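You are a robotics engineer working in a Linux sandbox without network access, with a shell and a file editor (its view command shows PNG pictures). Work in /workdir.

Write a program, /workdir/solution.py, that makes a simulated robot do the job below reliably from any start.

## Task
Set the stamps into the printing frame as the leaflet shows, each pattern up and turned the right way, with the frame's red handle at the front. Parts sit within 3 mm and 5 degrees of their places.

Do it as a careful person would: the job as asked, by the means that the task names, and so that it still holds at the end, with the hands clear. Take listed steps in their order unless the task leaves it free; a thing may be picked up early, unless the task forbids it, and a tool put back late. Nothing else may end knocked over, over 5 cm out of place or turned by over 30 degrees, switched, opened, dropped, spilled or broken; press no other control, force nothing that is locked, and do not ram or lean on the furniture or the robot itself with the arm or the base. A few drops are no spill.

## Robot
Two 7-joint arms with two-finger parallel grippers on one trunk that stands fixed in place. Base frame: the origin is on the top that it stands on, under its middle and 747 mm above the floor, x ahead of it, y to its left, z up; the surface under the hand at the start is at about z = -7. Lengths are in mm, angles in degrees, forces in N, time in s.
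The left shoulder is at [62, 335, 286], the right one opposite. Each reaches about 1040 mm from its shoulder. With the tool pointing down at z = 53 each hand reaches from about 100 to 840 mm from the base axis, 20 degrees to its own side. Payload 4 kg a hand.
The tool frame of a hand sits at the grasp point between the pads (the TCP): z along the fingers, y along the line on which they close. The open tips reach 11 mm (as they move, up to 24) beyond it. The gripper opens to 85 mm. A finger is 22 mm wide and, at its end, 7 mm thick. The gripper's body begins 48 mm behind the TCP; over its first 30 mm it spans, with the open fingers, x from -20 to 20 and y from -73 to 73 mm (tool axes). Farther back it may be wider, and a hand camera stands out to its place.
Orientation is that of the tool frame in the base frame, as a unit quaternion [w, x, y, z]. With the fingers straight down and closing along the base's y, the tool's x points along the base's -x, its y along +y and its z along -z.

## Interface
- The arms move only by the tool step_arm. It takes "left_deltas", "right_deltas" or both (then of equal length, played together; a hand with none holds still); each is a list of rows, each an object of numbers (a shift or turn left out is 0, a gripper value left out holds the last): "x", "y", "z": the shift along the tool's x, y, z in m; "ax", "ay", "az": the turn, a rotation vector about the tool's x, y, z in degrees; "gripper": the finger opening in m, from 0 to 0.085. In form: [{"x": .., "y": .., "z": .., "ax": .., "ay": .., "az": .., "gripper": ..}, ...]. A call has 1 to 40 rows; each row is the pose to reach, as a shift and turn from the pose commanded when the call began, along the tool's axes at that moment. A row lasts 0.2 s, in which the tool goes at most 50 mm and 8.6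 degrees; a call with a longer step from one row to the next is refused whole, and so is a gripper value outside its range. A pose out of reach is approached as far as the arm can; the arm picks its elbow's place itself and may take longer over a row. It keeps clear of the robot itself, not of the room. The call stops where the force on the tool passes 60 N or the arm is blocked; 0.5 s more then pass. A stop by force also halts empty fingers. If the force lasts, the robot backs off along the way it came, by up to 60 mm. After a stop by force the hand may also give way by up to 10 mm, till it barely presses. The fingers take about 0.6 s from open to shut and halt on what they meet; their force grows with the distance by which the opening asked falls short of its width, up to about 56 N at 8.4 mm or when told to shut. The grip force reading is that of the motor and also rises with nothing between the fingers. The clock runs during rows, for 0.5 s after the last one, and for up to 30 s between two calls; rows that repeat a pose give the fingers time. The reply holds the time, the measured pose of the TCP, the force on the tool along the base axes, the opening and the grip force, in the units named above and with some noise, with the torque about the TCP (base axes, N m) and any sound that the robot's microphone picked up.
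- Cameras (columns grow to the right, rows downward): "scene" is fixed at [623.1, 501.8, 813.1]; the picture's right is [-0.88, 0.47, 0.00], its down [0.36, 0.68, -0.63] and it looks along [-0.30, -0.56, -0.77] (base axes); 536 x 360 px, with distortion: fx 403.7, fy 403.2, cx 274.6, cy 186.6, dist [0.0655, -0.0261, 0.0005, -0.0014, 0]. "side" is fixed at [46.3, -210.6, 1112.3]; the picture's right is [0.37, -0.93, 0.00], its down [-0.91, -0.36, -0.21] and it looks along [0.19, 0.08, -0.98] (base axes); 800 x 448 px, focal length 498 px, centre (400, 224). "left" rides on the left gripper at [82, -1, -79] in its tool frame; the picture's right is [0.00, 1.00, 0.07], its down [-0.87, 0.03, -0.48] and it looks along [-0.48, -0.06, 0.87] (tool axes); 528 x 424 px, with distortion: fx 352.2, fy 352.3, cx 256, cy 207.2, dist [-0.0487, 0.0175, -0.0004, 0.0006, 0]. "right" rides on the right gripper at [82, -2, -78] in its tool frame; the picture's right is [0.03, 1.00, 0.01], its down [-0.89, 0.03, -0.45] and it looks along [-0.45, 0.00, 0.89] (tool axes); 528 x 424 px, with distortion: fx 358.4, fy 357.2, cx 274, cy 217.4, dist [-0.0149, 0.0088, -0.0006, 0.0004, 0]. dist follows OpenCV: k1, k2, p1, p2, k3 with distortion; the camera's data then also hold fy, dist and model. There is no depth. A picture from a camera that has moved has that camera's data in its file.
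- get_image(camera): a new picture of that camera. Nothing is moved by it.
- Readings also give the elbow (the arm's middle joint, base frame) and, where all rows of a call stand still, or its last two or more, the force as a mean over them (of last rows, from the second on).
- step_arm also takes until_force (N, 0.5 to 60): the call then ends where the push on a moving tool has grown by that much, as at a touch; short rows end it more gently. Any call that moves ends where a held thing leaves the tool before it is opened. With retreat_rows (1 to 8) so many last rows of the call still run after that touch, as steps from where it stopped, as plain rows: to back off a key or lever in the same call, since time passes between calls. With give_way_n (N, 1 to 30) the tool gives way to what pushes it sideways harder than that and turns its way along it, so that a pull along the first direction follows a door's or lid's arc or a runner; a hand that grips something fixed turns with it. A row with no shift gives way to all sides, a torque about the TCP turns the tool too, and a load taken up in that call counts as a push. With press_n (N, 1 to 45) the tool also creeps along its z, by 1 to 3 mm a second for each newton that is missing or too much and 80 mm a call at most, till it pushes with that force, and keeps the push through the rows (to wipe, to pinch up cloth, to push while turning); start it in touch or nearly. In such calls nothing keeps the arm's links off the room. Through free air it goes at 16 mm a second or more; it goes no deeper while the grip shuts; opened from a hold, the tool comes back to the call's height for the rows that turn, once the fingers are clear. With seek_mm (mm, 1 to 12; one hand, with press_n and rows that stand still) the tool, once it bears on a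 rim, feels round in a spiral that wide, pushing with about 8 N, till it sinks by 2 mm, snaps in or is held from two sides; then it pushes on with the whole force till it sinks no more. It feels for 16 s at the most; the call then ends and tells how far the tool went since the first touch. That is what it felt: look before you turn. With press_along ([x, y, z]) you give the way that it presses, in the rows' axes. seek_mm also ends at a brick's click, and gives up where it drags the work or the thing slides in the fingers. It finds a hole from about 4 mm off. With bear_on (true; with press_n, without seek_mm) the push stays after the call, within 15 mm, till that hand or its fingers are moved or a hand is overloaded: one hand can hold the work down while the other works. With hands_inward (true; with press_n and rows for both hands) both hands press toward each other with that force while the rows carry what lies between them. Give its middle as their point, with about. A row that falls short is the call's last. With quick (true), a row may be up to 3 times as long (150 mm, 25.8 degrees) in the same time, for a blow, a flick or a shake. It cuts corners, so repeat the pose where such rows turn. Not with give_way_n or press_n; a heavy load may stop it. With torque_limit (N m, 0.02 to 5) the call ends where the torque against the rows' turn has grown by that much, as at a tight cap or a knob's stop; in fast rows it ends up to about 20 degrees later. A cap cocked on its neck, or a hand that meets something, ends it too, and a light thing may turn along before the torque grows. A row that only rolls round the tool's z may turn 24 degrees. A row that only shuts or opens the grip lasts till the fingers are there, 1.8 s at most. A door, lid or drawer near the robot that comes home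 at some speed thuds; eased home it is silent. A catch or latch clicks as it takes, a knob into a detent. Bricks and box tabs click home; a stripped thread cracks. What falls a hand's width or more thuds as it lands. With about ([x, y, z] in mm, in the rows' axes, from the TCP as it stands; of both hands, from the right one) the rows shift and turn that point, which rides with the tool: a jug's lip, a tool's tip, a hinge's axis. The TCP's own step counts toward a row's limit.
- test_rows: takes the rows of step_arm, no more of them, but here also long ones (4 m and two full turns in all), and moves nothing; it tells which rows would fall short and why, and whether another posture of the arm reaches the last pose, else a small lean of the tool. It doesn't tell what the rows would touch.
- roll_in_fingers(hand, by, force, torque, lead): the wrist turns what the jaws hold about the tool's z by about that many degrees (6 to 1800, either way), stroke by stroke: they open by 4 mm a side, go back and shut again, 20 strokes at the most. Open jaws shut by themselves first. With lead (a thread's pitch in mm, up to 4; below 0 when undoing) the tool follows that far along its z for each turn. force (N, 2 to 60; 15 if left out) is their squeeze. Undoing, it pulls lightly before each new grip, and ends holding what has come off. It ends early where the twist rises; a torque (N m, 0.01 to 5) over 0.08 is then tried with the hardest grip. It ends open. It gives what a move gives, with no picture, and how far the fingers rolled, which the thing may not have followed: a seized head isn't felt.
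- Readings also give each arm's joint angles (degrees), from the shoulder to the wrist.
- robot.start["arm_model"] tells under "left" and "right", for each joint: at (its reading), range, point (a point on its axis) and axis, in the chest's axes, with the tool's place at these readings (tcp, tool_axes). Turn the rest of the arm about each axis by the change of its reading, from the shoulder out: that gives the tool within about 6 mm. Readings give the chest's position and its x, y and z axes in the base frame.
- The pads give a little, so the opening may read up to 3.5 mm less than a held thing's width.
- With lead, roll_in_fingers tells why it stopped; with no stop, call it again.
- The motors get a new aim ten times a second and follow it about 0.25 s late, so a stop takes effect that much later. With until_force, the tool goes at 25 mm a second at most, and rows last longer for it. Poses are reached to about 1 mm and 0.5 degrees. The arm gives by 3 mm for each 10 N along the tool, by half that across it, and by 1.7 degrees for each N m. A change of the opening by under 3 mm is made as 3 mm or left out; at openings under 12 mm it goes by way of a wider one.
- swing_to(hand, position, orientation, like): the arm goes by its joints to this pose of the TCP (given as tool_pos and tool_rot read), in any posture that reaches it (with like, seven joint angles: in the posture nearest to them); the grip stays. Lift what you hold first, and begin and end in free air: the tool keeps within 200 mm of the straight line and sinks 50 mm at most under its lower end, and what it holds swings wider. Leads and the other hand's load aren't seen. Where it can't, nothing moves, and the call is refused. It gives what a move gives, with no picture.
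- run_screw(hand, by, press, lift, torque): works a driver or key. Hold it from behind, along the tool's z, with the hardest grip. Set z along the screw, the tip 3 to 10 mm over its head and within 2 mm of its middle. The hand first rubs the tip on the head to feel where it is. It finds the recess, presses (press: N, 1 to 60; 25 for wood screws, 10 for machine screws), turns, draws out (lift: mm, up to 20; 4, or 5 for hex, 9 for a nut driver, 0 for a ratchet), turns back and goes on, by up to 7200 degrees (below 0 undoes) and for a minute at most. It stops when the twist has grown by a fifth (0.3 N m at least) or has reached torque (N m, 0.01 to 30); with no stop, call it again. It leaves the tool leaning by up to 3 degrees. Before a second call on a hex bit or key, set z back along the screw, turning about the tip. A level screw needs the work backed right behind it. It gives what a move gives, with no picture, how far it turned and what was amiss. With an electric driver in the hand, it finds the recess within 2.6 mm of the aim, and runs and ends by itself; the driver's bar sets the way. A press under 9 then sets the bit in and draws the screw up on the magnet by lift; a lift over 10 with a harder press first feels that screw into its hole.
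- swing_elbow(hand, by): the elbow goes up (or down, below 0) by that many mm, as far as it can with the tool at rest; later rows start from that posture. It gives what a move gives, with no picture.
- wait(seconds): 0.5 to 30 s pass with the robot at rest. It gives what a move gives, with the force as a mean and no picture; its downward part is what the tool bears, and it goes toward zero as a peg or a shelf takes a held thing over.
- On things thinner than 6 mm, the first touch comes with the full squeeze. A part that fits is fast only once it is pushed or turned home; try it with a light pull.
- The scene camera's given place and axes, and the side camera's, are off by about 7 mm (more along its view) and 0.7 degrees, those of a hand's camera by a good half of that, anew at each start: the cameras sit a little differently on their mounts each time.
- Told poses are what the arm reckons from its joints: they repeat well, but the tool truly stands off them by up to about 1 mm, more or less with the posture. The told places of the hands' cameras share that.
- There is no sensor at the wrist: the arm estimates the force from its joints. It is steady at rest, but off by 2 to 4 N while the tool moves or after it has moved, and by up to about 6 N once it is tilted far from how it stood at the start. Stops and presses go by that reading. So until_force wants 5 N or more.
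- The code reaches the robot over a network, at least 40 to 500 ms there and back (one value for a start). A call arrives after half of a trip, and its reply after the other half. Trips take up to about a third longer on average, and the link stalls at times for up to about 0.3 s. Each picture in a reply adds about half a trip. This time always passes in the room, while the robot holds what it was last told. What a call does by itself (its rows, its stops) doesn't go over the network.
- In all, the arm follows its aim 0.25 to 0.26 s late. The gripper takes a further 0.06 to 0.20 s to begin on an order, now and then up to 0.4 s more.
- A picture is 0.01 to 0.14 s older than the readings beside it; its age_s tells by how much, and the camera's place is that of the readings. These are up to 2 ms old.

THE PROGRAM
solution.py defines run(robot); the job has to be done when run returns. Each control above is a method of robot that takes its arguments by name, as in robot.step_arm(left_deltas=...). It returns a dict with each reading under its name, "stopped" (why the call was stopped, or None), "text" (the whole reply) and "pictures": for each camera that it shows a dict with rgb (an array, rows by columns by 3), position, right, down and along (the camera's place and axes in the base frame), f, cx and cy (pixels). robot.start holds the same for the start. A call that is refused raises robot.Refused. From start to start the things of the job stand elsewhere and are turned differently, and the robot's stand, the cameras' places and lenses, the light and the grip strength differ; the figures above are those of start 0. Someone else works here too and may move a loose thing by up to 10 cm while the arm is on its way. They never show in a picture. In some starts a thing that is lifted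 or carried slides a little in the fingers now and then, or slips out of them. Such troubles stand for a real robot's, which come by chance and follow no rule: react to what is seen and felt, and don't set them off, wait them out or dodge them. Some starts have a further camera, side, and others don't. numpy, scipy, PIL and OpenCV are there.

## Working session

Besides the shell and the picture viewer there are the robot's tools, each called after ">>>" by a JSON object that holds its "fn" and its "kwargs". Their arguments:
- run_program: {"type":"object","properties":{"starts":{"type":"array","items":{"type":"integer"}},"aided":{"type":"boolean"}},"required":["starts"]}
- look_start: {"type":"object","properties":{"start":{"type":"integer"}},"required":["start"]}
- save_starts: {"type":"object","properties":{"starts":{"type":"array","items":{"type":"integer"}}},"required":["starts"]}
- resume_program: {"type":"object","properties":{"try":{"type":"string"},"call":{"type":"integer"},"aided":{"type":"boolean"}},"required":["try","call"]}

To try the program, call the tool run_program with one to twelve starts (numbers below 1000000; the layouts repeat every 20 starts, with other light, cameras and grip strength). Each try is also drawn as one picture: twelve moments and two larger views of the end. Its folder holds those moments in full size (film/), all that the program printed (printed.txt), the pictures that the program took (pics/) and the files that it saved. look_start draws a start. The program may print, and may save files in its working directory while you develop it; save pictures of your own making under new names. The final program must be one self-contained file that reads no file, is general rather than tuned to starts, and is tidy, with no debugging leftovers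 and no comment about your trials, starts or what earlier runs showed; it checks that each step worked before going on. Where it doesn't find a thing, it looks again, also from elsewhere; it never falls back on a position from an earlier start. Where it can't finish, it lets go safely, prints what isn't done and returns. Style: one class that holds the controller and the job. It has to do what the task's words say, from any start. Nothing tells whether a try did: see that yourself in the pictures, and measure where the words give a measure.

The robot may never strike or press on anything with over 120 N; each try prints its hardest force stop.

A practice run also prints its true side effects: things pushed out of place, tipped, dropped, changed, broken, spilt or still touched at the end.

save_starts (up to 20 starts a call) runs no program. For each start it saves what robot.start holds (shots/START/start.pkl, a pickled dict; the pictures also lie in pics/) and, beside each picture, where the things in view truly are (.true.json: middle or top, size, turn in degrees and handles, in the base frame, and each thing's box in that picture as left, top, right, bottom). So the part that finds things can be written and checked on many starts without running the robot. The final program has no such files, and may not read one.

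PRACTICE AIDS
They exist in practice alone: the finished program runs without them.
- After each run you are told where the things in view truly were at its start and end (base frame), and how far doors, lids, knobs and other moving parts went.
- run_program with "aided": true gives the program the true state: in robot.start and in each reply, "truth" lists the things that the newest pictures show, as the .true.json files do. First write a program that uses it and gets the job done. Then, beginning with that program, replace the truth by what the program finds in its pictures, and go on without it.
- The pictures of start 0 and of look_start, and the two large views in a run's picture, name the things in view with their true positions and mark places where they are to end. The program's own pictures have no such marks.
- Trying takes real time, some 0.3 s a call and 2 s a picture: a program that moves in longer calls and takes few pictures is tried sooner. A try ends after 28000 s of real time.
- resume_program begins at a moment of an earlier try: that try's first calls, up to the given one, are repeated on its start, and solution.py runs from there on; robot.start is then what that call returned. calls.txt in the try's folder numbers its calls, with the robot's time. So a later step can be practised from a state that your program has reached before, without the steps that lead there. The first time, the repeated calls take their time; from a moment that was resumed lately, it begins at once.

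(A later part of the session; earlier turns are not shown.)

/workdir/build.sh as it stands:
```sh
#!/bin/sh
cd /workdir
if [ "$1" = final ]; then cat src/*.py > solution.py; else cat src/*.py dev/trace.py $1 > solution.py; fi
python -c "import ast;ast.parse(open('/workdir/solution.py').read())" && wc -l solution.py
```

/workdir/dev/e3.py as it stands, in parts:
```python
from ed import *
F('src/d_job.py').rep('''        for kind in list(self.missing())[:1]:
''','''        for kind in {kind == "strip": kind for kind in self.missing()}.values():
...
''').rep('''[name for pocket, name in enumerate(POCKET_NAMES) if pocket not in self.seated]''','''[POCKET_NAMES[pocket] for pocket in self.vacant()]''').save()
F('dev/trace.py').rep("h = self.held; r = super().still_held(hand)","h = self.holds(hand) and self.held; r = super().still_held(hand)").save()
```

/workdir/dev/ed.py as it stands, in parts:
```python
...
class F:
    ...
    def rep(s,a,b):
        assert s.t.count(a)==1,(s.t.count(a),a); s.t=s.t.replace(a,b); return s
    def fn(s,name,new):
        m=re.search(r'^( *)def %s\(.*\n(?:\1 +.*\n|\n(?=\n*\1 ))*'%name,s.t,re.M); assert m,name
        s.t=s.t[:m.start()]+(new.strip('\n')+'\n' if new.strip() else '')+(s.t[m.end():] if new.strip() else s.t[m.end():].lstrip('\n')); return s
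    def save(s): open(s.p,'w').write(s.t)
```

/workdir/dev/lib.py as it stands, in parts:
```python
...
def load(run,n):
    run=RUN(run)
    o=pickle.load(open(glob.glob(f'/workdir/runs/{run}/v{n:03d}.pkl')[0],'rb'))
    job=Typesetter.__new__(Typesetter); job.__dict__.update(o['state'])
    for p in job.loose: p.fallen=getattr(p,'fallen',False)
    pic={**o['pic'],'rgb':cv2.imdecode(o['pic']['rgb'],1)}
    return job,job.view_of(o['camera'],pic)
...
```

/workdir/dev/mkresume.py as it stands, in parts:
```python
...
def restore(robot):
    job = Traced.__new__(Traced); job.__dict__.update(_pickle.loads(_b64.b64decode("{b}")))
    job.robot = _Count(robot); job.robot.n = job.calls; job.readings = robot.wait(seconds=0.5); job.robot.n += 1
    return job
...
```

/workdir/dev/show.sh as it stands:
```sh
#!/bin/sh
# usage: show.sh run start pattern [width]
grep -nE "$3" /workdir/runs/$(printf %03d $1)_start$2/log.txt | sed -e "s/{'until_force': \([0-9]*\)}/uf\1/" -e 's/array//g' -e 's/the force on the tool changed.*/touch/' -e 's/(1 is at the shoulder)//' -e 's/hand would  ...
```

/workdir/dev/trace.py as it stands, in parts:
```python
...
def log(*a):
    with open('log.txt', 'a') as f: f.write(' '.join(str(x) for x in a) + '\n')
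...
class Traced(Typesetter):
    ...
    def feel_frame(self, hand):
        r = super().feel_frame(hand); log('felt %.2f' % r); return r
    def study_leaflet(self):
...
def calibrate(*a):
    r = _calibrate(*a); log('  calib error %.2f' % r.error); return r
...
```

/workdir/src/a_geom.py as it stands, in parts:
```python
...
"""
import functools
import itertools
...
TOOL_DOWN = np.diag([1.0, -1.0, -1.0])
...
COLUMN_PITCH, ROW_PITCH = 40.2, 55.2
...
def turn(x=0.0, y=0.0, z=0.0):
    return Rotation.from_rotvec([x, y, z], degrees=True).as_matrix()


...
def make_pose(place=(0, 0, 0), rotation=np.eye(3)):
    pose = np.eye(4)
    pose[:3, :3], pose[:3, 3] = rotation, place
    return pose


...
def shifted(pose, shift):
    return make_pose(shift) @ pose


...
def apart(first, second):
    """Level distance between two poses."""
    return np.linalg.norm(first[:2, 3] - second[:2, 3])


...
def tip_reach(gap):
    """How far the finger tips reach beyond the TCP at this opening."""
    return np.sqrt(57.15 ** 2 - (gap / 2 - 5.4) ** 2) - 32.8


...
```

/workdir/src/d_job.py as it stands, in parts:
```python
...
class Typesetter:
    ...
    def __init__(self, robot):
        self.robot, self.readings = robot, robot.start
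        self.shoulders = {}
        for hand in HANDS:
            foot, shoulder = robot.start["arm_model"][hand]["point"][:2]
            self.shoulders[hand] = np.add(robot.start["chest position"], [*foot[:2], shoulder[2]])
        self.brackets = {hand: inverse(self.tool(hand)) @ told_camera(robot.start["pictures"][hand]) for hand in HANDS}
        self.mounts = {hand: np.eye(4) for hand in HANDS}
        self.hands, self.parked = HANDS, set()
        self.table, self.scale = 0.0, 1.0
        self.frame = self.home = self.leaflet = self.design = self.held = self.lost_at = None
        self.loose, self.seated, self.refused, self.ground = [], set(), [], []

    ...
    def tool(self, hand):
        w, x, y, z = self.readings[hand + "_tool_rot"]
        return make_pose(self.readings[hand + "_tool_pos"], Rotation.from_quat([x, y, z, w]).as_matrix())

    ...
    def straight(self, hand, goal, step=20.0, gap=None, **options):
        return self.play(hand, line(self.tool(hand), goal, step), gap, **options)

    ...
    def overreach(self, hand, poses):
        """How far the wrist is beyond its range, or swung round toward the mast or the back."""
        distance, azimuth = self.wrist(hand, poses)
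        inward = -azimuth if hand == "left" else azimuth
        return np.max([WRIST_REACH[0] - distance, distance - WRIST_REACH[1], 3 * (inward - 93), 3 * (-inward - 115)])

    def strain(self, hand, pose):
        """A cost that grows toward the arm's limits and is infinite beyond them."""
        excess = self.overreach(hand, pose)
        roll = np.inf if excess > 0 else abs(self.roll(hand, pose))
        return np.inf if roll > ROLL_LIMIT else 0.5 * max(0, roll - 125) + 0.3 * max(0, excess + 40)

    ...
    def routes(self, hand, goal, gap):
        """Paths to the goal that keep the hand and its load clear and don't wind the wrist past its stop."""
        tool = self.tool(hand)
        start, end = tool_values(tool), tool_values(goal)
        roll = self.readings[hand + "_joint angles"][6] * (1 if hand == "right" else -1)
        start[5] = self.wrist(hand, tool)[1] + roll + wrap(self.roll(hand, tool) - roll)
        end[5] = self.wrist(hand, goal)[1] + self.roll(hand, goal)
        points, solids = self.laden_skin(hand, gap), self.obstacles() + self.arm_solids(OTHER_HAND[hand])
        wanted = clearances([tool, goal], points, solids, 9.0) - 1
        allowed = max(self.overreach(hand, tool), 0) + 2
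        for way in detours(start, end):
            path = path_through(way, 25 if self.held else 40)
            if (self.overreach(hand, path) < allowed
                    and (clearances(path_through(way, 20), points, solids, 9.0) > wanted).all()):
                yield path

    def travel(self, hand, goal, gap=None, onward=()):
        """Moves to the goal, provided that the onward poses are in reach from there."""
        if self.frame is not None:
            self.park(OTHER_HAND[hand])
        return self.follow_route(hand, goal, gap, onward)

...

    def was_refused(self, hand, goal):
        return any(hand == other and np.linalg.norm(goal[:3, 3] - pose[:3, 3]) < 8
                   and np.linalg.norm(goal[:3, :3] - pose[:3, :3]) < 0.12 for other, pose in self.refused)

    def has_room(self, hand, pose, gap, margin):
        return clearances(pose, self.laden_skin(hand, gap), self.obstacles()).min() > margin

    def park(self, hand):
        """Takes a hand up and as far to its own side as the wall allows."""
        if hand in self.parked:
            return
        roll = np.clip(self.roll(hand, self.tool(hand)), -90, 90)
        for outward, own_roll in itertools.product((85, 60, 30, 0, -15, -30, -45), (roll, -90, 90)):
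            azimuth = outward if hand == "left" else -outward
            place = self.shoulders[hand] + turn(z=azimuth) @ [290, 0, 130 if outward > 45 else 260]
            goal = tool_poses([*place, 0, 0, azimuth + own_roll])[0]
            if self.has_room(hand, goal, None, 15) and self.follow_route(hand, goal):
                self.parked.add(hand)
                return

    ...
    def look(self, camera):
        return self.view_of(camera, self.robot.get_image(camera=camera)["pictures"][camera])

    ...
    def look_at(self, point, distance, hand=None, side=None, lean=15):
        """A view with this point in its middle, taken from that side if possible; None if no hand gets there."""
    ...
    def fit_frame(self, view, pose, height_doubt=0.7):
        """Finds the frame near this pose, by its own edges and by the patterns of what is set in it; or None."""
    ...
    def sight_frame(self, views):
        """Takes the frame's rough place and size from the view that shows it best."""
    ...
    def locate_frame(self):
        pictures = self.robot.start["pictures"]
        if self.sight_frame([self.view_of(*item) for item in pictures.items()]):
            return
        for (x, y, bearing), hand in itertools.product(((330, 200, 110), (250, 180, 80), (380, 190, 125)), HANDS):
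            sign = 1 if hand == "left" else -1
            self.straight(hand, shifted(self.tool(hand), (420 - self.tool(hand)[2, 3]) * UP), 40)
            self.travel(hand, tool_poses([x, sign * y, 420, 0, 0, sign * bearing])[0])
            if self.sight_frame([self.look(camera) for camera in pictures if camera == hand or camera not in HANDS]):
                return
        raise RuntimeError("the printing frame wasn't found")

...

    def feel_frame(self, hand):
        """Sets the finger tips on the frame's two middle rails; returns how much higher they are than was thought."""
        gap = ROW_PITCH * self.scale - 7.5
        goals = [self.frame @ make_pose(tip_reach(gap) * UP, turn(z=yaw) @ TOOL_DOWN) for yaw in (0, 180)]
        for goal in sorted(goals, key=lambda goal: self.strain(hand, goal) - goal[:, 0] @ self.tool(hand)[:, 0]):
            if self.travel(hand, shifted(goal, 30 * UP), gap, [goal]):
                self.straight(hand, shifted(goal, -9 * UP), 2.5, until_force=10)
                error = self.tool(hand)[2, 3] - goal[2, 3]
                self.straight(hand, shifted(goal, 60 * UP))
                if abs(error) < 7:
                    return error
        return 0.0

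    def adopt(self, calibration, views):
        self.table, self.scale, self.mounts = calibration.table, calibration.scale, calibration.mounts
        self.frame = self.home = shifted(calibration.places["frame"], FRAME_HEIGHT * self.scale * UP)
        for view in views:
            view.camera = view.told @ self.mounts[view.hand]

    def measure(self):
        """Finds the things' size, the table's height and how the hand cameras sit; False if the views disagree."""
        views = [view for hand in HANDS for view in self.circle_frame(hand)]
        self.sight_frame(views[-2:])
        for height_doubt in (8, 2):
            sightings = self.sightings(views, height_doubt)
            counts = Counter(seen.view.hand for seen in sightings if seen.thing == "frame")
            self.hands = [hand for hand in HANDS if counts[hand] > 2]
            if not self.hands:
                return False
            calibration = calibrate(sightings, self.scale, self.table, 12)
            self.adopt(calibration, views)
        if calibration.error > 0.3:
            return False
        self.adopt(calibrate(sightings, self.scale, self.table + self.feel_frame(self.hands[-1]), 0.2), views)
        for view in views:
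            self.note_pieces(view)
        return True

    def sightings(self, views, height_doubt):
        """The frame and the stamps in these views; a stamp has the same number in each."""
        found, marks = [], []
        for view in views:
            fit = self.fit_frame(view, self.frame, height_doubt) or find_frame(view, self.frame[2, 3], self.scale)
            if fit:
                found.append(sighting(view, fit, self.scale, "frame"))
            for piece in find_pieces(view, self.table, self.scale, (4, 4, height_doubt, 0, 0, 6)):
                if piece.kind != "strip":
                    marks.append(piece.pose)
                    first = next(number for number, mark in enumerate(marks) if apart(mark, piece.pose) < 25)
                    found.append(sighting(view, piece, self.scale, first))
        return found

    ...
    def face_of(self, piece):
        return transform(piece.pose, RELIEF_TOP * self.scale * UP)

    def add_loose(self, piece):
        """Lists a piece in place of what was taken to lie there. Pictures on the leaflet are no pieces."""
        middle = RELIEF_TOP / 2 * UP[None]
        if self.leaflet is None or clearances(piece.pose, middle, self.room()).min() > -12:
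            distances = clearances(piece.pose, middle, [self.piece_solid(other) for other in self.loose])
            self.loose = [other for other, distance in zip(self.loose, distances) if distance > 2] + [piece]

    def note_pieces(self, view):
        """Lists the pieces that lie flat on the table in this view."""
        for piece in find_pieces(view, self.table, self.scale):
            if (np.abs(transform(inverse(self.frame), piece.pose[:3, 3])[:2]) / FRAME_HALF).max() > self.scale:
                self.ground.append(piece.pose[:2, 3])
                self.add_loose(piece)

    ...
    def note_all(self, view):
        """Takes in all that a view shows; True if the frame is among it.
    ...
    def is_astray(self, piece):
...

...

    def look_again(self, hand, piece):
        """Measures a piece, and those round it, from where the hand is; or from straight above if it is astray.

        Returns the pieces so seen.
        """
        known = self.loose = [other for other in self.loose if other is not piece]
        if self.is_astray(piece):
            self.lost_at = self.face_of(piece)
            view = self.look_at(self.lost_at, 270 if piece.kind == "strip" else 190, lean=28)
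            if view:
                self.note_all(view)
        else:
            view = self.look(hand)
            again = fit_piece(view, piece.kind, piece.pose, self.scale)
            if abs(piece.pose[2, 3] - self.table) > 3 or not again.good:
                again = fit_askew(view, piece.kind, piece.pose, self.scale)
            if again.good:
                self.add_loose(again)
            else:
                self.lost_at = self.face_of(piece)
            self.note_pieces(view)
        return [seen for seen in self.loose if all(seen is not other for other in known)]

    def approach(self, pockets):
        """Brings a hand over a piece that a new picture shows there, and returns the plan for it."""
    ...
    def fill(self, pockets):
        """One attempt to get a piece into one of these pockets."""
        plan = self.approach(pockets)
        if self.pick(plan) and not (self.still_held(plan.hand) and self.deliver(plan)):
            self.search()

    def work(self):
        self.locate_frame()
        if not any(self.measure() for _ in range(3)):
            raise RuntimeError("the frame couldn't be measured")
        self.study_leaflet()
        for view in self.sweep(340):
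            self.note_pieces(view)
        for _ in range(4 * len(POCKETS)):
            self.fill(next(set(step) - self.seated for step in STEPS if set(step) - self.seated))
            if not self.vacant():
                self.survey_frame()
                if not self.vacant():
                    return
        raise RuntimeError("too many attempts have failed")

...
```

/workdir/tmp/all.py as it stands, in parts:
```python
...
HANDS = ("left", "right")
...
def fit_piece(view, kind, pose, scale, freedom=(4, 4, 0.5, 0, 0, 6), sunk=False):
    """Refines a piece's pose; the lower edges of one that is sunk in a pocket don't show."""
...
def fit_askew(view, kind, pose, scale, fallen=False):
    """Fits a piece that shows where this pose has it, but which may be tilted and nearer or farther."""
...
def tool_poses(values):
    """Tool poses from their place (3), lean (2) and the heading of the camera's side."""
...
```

```bash
cd /workdir/dev && cat > t29.py <<'EOF'
from lib import *
import os
for d in sorted(glob.glob('/workdir/runs/01[1236]_start*')+glob.glob('/workdir/runs/01[89]_start*')+glob.glob('/workdir/runs/020_start*')):
    odd=[]
    fs=sorted(glob.glob(d+'/v*.pkl'))[:200]
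    for f in fs:
        o=pickle.load(open(f,'rb')); h=o['camera']
        if h not in HANDS: continue
        j=o['state']['readings'][h+'_joint angles']
        if j[5]<0 or abs(j[4])>100: odd.append((int(f[-7:-4]),h[0],np.round(j).astype(int).tolist()))
    if odd: print(os.path.basename(d),len(odd),len(fs),odd[0],odd[len(odd)//2],odd[-1])
d=pickle.load(open('/workdir/shots/0/start.pkl','rb')); print({h:d['arm_model'][h]['range'] for h in HANDS})
EOF
python t29.py; cd ..; dev/show.sh 20 1 '.' 200 | sed -n '533,549p'
```

```text
011_start3 2 79 (42, 'l', [26, 27, -28, 138, 8, -3, 26]) (43, 'l', [22, 27, -32, 139, 7, -4, 28]) (43, 'l', [22, 27, -32, 139, 7, -4, 28])
016_start14 3 65 (54, 'l', [-3, 43, -52, 138, 6, -1, 64]) (55, 'l', [-3, 44, -52, 137, 8, 0, 63]) (56, 'l', [99, 35, 9, 123, 11, -12, -16])
018_start0 1 112 (88, 'l', [20, 33, -49, 142, -75, -6, 126]) (88, 'l', [20, 33, -49, 142, -75, -6, 126]) (88, 'l', [20, 33, -49, 142, -75, -6, 126])
018_start12 1 72 (67, 'r', [27, 49, -44, 135, -4, -32, 47]) (67, 'r', [27, 49, -44, 135, -4, -32, 47]) (67, 'r', [27, 49, -44, 135, -4, -32, 47])
018_start7 5 194 (36, 'l', [71, 28, -11, 133, -44, -7, 42]) (82, 'r', [37, 52, -50, 122, -32, -23, 74]) (90, 'r', [57, 40, -26, 119, 30, -6, 5])
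019_start15 32 102 (16, 'l', [100, 46, 33, 141, -97, -27, 12]) (50, 'l', [8, 30, -34, 125, -150, -34, 108]) (102, 'l', [-9, 49, -95, 109, -125, -66, 159])
019_start7 30 170 (40, 'l', [57, 16, 4, 120, 136, -42, -80]) (55, 'l', [54, 11, 15, 123, 137, -31, -105]) (166, 'r', [54, 41, -31, 119, -9, -6, 44])
019_start8 8 94 (87, 'l', [20, 40, -54, 117, -135, -46, 79]) (91, 'l', [63, 64, -29, 45, -153, -76, 111]) (94, 'l', [14, 66, -105, 93, -106, -90, 148])
020_start1 30 110 (55, 'l', [66, 12, 16, 125, 133, -42, -76]) (70, 'l', [94, 39, 55, 117, 136, -48, -98]) (110, 'l', [12, 24, -15, 103, 154, -58, -72])
020_start3 5 102 (45, 'l', [28, 27, -37, 136, -52, -8, 75]) (54, 'l', [10, 67, -69, 133, -38, -43, 91]) (57, 'l', [58, 34, -12, 120, 20, 0, -6])
{'left': [[-175.0, 175.0], [-126.0, 126.0], [-175.0, 175.0], [2.0, 145.0], [-175.0, 175.0], [-117.0, 117.0], [-175.0, 175.0]], 'right': [[-175.0, 175.0], [-126.0, 126.0], [-175.0, 175.0], [2.0, 145.0], [-175.0, 175.0], [-117.0, 117.0], [-175.0, 175.0]]}
533: UNREACH left 14 (299.4 -220.7 32.0 | -19.9 t0) left (row 13: joint 7 at its end ; short by 17.0 mm and 7.0 degrees; another posture of the arm reaches the last p
534: UNREACH left 15 (299.4 -220.7 32.0 | -19.9 t0) left (row 13: joint 7 at its end ; short by 3.0 mm and 2.0 degrees; another posture of the arm reaches the las
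535: UNREACH left 18 (299.4 -220.7 32.0 | -19.9 t0) left (row 16: joint 7 at its end ; short by 25.0 mm and 0.0 degrees; another posture of the arm reaches the la
536: UNREACH left 22 (299.4 -220.7 32.0 | -19.9 t0) left (row 17: the arm would meet the robot's body; short by 0.0 mm and 7.0 degrees; another posture of the arm reaches t
537: NOROUTE left (299.4 -220.7 88.3 | -19.9 t0) 1.4s
538: plan cross (299.4 -220.7 -0.7 | 70.1 t0) left pocket 5 cost 5 spare 16 (0.0 0.0 32.7 | 180.0 t0) 0.2s
539: play #359 t=550 l 6 (299.4 -220.7 88.3 | -109.9 t0) e [0.3 -0.1 -0.7 0.3 -0.1 0.5] F [1.6, 1.4, 0.0] gap 54.4 j7 -120.9 
540: look 61 left #360
541: plan cross (299.1 -220.7 -1.3 | 70.3 t0) left pocket 5 cost -15 spare 16 (0.0 0.0 32.7 | 180.0 t0) 0.1s
542: play #361 t=552 l 2 (299.1 -220.7 51.1 | -109.7 t0) e [-0.5 0.3 -0.2 -0.1 0.1 -0.1] F [0.1, -0.5, 1.2] gap 54.4 j7 -119.1 
543: play #362 t=553 l 4 (299.1 -220.7 31.3 | -109.7 t0) e [0.5 0.7 -0.4 -0.1 0.1 -0.1] F [1.3, 0.2, 0.4] gap 54.4 j7 -118.4 uf12 
544: play #363 t=555 l 2 (299.6 -220.0 30.9 | -109.8 t0) e [0.0 -0.6 1.1 -0.1 -0.1 0.0] F [1.1, 1.1, 2.6] gap 38.4 j7 -118.4 
545: play #364 t=556 l 3 (299.1 -220.7 88.3 | -109.7 t0) e [0.4 -0.1 -0.7 0.2 -0.0 -0.0] F [1.6, -0.8, -0.3] gap 38.4 j7 -120.6 
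546:pick cross
547: play #366 t=558 l 11 (334.5 42.2 88.9 | -95.5 t0) e [-24.1 -179.2 -2.2 -0.3 -0.1 -9.9] F [0.7, -0.1, -0.5] gap 26.4 j7 -115.2 stopped in row 4 (left hand): the held thing left the tool; the comma
548: NOROUTE left (334.5 42.2 88.9 | -95.5 t0) 1.1s
549:DROPPED cross (310.4 -137.0 86.7 | -105.4 t0)
```

```bash
cd /workdir/dev && cat mkresume.py; cat > e4.py <<'EOF'
from ed import *
F('src/d_job.py').rep('''    def was_refused(self, hand, goal):
''','''    def right_wrist(self, hand):
        """Leaning the tool far can turn the wrist over; this swings it back, with the tool along the forearm."""
        for inward, roll in itertools.product((60, 35, 0), (90, -90)):
            if abs(self.readings[hand + "_joint angles"][4]) < 100:
                return
            azimuth = inward * HAND_SIGN[hand]
            place, lean = self.shoulders[hand] + turn(z=azimuth) @ [385, 0, -55], turn(z=azimuth) @ [0, -33, 0]
            goal = tool_poses([*place, *lean[:2], azimuth + roll])[0]
            if self.has_room(hand, goal, None, 39) and self.travel(hand, goal):
                like = [*self.readings[hand + "_joint angles"][:4], 0, 15, roll * HAND_SIGN[hand]]
                with contextlib.suppress(self.robot.Refused):
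                    self.readings = self.robot.swing_to(hand=hand, position=self.readings[hand + "_tool_pos"],
                                                        orientation=self.readings[hand + "_tool_rot"], like=like)

    def was_refused(self, hand, goal):
''').rep('''-azimuth if hand == "left" else azimuth''','''azimuth * HAND_SIGN[hand]''').rep('''(1 if hand == "right" else -1)''','HAND_SIGN[hand]').rep('''outward if hand == "left" else -outward''','-outward * HAND_SIGN[hand]').rep('''sign = 1 if hand == "left" else -1''','sign = -HAND_SIGN[hand]').rep('''        plan = self.approach(pockets)
''','''        for hand in HANDS:
            self.right_wrist(hand)
        plan = self.approach(pockets)
''').fn('feel_frame','''
    def feel_frame(self, hand):
        """Sets the finger tips on the frame's two middle rails.

        Returns how much higher they are than was thought, or None if the frame is no longer there.
        """
        gap = ROW_PITCH * self.scale - 7.5
        goals = [self.frame @ make_pose(tip_reach(gap) * UP, turn(z=yaw) @ TOOL_DOWN) for yaw in (0, 180)]
        for goal in sorted(goals, key=lambda goal: self.strain(hand, goal) - goal[:, 0] @ self.tool(hand)[:, 0]):
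            if self.travel(hand, shifted(goal, 30 * UP), gap, [goal]):
                fit = self.fit_frame(self.look(hand), self.frame)
                if not fit or apart(fit.pose, self.frame) > 4:
                    return None
                self.straight(hand, shifted(goal, -9 * UP), 2.5, until_force=10)
                error = self.tool(hand)[2, 3] - goal[2, 3]
                self.straight(hand, shifted(goal, 60 * UP))
                return error if abs(error) < 5 else None
        return 0.0
''').rep('''        if calibration.error > 0.3:
            return False
        self.adopt(calibrate(sightings, self.scale, self.table + self.feel_frame(self.hands[-1]), 0.2), views)
''','''        error = self.feel_frame(self.hands[-1]) if calibration.error < 0.3 else None
        if error is None:
            return False
        self.adopt(calibrate(sightings, self.scale, self.table + error, 0.2), views)
''').rep('''            self.hands = [hand for hand in HANDS if counts[hand] > 2]
            if not self.hands:
                return False
''','''            if max(counts.values(), default=0) < 3:
                return False
''').rep('''        error = self.feel_frame(self.hands[-1]) if''','''        hands = [hand for hand in HANDS if counts[hand] >= 3]
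        error = self.feel_frame(hands[-1]) if''').rep('''0.2), views)
''','''0.2), views)
        self.hands = hands
''').rep('''    def sightings(self, views, height_doubt):
''','''    def measure_frame(self):
        """Measures till the frame has stood still throughout."""
        for _ in range(4):
            if self.measure():
                return
            self.table, self.mounts = 0.0, {hand: np.eye(4) for hand in HANDS}
            self.sight_frame(filter(None, [self.look_at(self.frame[:3, 3], 400)]))
        raise RuntimeError("the frame couldn't be measured")

    def sightings(self, views, height_doubt):
''').rep('''        if not any(self.measure() for _ in range(3)):
            raise RuntimeError("the frame couldn't be measured")
''','''        self.measure_frame()
''').fn('look_again','''
    def look_again(self, hand, piece):
        """Measures a piece, and those round it, from where the hand is; or from straight above if it is astray.

        Returns the pieces so seen.
        """
        place, astray = self.face_of(piece), self.is_astray(piece)
        view = astray and self.look_at(place, 270 if piece.kind == "strip" else 190, lean=28) or self.look(hand)
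        known = self.loose = [other for other in self.loose if other is not piece]
        again = fit_piece(view, piece.kind, piece.pose, self.scale)
        if abs(piece.pose[2, 3] - self.table) > 3 or not again.good:
            again = fit_askew(view, piece.kind, piece.pose, self.scale)
        if again.good:
            self.add_loose(again)
        else:
            self.lost_at = place
        if astray:
            self.note_all(view)
        else:
            self.note_pieces(view)
        return [seen for seen in self.loose if all(seen is not other for other in known)]
''').save()
F('src/a_geom.py').rep('import functools','import contextlib\nimport functools').rep('''UP = np''','''HAND_SIGN = {"left": -1, "right": 1}
UP = np''').save()
F('dev/trace.py').rep("log('felt %.2f' % r)","log('felt', r)").save()
EOF
python e4.py; sed -n '/def measure(self)/,/def sightings/p' ../src/d_job.py; grep -n 'look 5[4-9]\|look 6[0-1]\|insert' ../runs/020_start1/log.txt | sed -n 5,18p
```

```text
"""usage: mkresume.py RUN.START LOOK extra.py -> builds solution.py that resumes with the state of that look; prints the call"""
import sys,base64,os; sys.path.insert(0,'/workdir/dev')
from lib import *
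o=pickle.load(open(glob.glob(f'/workdir/runs/{RUN(sys.argv[1])}/v{int(sys.argv[2]):03d}.pkl')[0],'rb'))
b=base64.b64encode(pickle.dumps(o['state'])).decode()
open('/workdir/tmp/extra.py','w').write(f'''
import base64 as _b64
def restore(robot):
    job = Traced.__new__(Traced); job.__dict__.update(_pickle.loads(_b64.b64decode("{b}")))
    job.robot = _Count(robot); job.robot.n = job.calls; job.readings = robot.wait(seconds=0.5); job.robot.n += 1
    return job
'''+open(sys.argv[3]).read())
os.system('/workdir/build.sh tmp/extra.py'); print('call',o['state']['calls'])
    def measure(self):
        """Finds the things' size, the table's height and how the hand cameras sit; False if the views disagree."""
        views = [view for hand in HANDS for view in self.circle_frame(hand)]
        self.sight_frame(views[-2:])
        for height_doubt in (8, 2):
            sightings = self.sightings(views, height_doubt)
            counts = Counter(seen.view.hand for seen in sightings if seen.thing == "frame")
            if max(counts.values(), default=0) < 3:
                return False
            calibration = calibrate(sightings, self.scale, self.table, 12)
            self.adopt(calibration, views)
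        hands = [hand for hand in HANDS if counts[hand] >= 3]
        error = self.feel_frame(hands[-1]) if calibration.error < 0.3 else None
        if error is None:
            return False
        self.adopt(calibrate(sightings, self.scale, self.table + error, 0.2), views)
        self.hands = hands
        for view in views:
            self.note_pieces(view)
        return True

    def measure_frame(self):
        """Measures till the frame has stood still throughout."""
        for _ in range(4):
            if self.measure():
                return
            self.table, self.mounts = 0.0, {hand: np.eye(4) for hand in HANDS}
            self.sight_frame(filter(None, [self.look_at(self.frame[:3, 3], 400)]))
        raise RuntimeError("the frame couldn't be measured")

    def sightings(self, views, height_doubt):
247:insert 4 held False
322:insert 7 held False
344:insert 9 held False
366:insert 8 held False
448:  look 54 left #298
467:  look 55 left #315
477:  look 56 left #322
485:  look 57 left #329
493:insert 6 held False
494:  look 58 left #335
506:  look 59 left #343
518:  look 60 left #353
540:  look 61 left #360
613:insert 5 held False
```

```bash
cd /workdir/dev && cat > x_wrist.py <<'EOF'
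def run(robot):
    job = restore(robot); job.seated.add(6)
    print(job.readings['left_joint angles'])
    job.right_wrist('left')
    print(job.readings['left_joint angles'], job.readings['text'][:300])
    job.fill({5}); print(sorted(job.seated), job.readings['left_joint angles'])
    print(open('log.txt').read()[:1500])
EOF
python mkresume.py 20.1 58 x_wrist.py
```

```text
1857 solution.py
call 335
```

>>> {"fn": "resume_program", "kwargs": {"try": "020_start1", "call": 335, "aided": true}}

```text
start 1: the program ran to its end; ended at 568 s after 25 calls; force stops 0; side effects: none; picture: runs/021_start1/film.png
truly, at the start (base frame, mm): printing frame middle [320.0, -42.0, 12.0], turned -96.0 degrees; chevron stamp middle [162.0, -277.0, 13.0], turned -176.0 degrees; chevron stamp middle [374.0, 127.0, 13.0], turned -125.0 degrees; diamond stamp middle [328.0, 301.0, 13.0], turned 65.0 degrees; chevron stamp middle [293.0, 226.0, 13.0], turned -178.0 degrees; chevron stamp middle [328.0, -323.0, 13.0], turned -113.0 degrees; cross stamp middle [295.0, 133.0, 13.0], turned -88.0 degrees; bar stamp middle [227.0, 304.0, 13.0], turned -176.0 degrees; dot stamp middle [326.0, -220.0, 13.0], turned -142.0 degrees; bar stamp middle [352.0, 230.0, 13.0], turned -16.0 degrees; cross stamp middle [292.0, -376.0, 13.0], turned -29.0 degrees; bar stamp middle [178.0, 186.0, 13.0], turned -100.0 degrees; chevron stamp middle [224.0, -302.0, 13.0], turned -117.0 degrees; diamond stamp middle [101.0, 112.0, 13.0], turned 69.0 degrees; chevron stamp middle [240.0, -202.0, 13.0], turned 3.0 degrees; bar stamp middle [76.0, -97.0, 13.0], turned 173.0 degrees
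truly, at the end (base frame, mm): printing frame middle [321.0, -43.0, 12.0], turned -96.0 degrees; chevron stamp middle [162.0, -277.0, 13.0], turned -176.0 degrees; chevron stamp middle [394.0, 36.0, 30.0], turned -96.0 degrees; diamond stamp middle [385.0, -49.0, 30.0], turned -6.0 degrees; chevron stamp middle [377.0, -135.0, 30.0], turned 84.0 degrees; chevron stamp middle [390.0, -6.0, 30.0], turned -95.0 degrees; cross stamp middle [319.0, -128.0, 30.0], turned 174.0 degrees; bar stamp middle [227.0, 304.0, 13.0], turned -176.0 degrees; dot stamp middle [327.0, -44.0, 30.0], turned 84.0 degrees; bar stamp middle [323.0, -85.0, 30.0], turned -96.0 degrees; cross stamp middle [305.0, -206.0, 18.0], turned -108.0 degrees; bar stamp middle [178.0, 186.0, 13.0], turned -100.0 degrees; chevron stamp middle [224.0, -302.0, 13.0], turned -117.0 degrees; diamond stamp middle [101.0, 112.0, 13.0], turned 69.0 degrees; chevron stamp middle [382.0, -92.0, 30.0], turned 84.0 degrees; bar stamp middle [332.0, -1.0, 30.0], turned 84.0 degrees
[86.7, 43.7, 56.4, 108.7, 134.4, -53.8, -92.5]
[111.1, -4.4, 49.1, 136.6, 18.4, 13.6, 71.7] t: 541.5
left_tool_pos: [252.6, -3.0, 230.3]
left_tool_rot: [0.076, -0.253, 0.924, -0.276]
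left_contact_force: [1.2, -0.2, -0.9]
left_wrist_torque: [-0.06, 0.11, 0.18]
left_finger_gap: 44.0
left_grip_force: 0.2
left_joint angles: [111.1, -4.4, 49.1, 136.6, 18.4, 13.6, 71.7]
left_elbow: [76.8, 352.8,
[0, 1, 2, 3, 4, 6, 7, 8, 9] [58.0, -0.2, 8.9, 134.4, -15.9, 19.1, 24.6]
   elbow t=530 [ 85.  37. 586.] [167. 120. 634.] j7 -119.2 
   UNREACH left 19 (252.6 -3.3 230.8 | 30.0 t33) left hand would fall short: row 18, 19 (row 18: the arm would meet the robot's body; short by 11.0 mm and 9.0 degrees; another posture of the arm reaches the last pose)
   UNREACH left 20 (252.6 -3.3 230.8 | 30.0 t33) left hand would fall short: row 18, 19, 20 (row 18: the arm would meet the robot's body; short by 10.0 mm and 6.0 degrees; another posture of the arm reaches the last pos
   UNREACH left 23 (252.6 -3.3 230.8 | 30.0 t33) left hand would fall short: row 22, 23 (row 22: the arm would meet the robot's body; short by 18.0 mm and 0.0 degrees; another posture of the arm reaches the last pose)
   UNREACH left 23 (252.6 -3.3 230.8 | 30.0 t33) left hand would fall short: row 22, 23 (row 22: joint 6, 7 at its end (1 is at the shoulder); short by 18.0 mm and 1.0 degrees; another posture of the arm reaches the las
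  NOROUTE left (252.6 -3.3 230.8 | 30.0 t33) 2.0s
   play #343 t=536 l 10 (252.6 -3.3 230.8 | -150.0 t33) e [-0.2 -0.1 -0.3 -0.3 -0.2 0.4] F [0.3, 0.1, -0.4] gap 44.0 j7 -14.9   
 plan cross (292.1 -374.3 -0.8 | 61.6 t0) left pocket 5 cost 24 spare 16 (0.0 3.5 34.3 | -90.0 t12) 0.1s
   play #346 t=547 l 18 (280.9 -368.3 89.9 | -28.4 t12) e [-2.0 -0.9 1.5 -0.3 0.2 -0.2] F [2.1, -0.3, -0.2] gap 54.1 j7 -29.9   
  look 59 left #347
 plan cross (292.7 -375.7 -0.8 | 61.6 t0) left pocket 5 cost 2 spare 16 (0.0 3.5 34.3 | -90.0 t12) 0.1s
   play #348 t=549 l 2 (289
```

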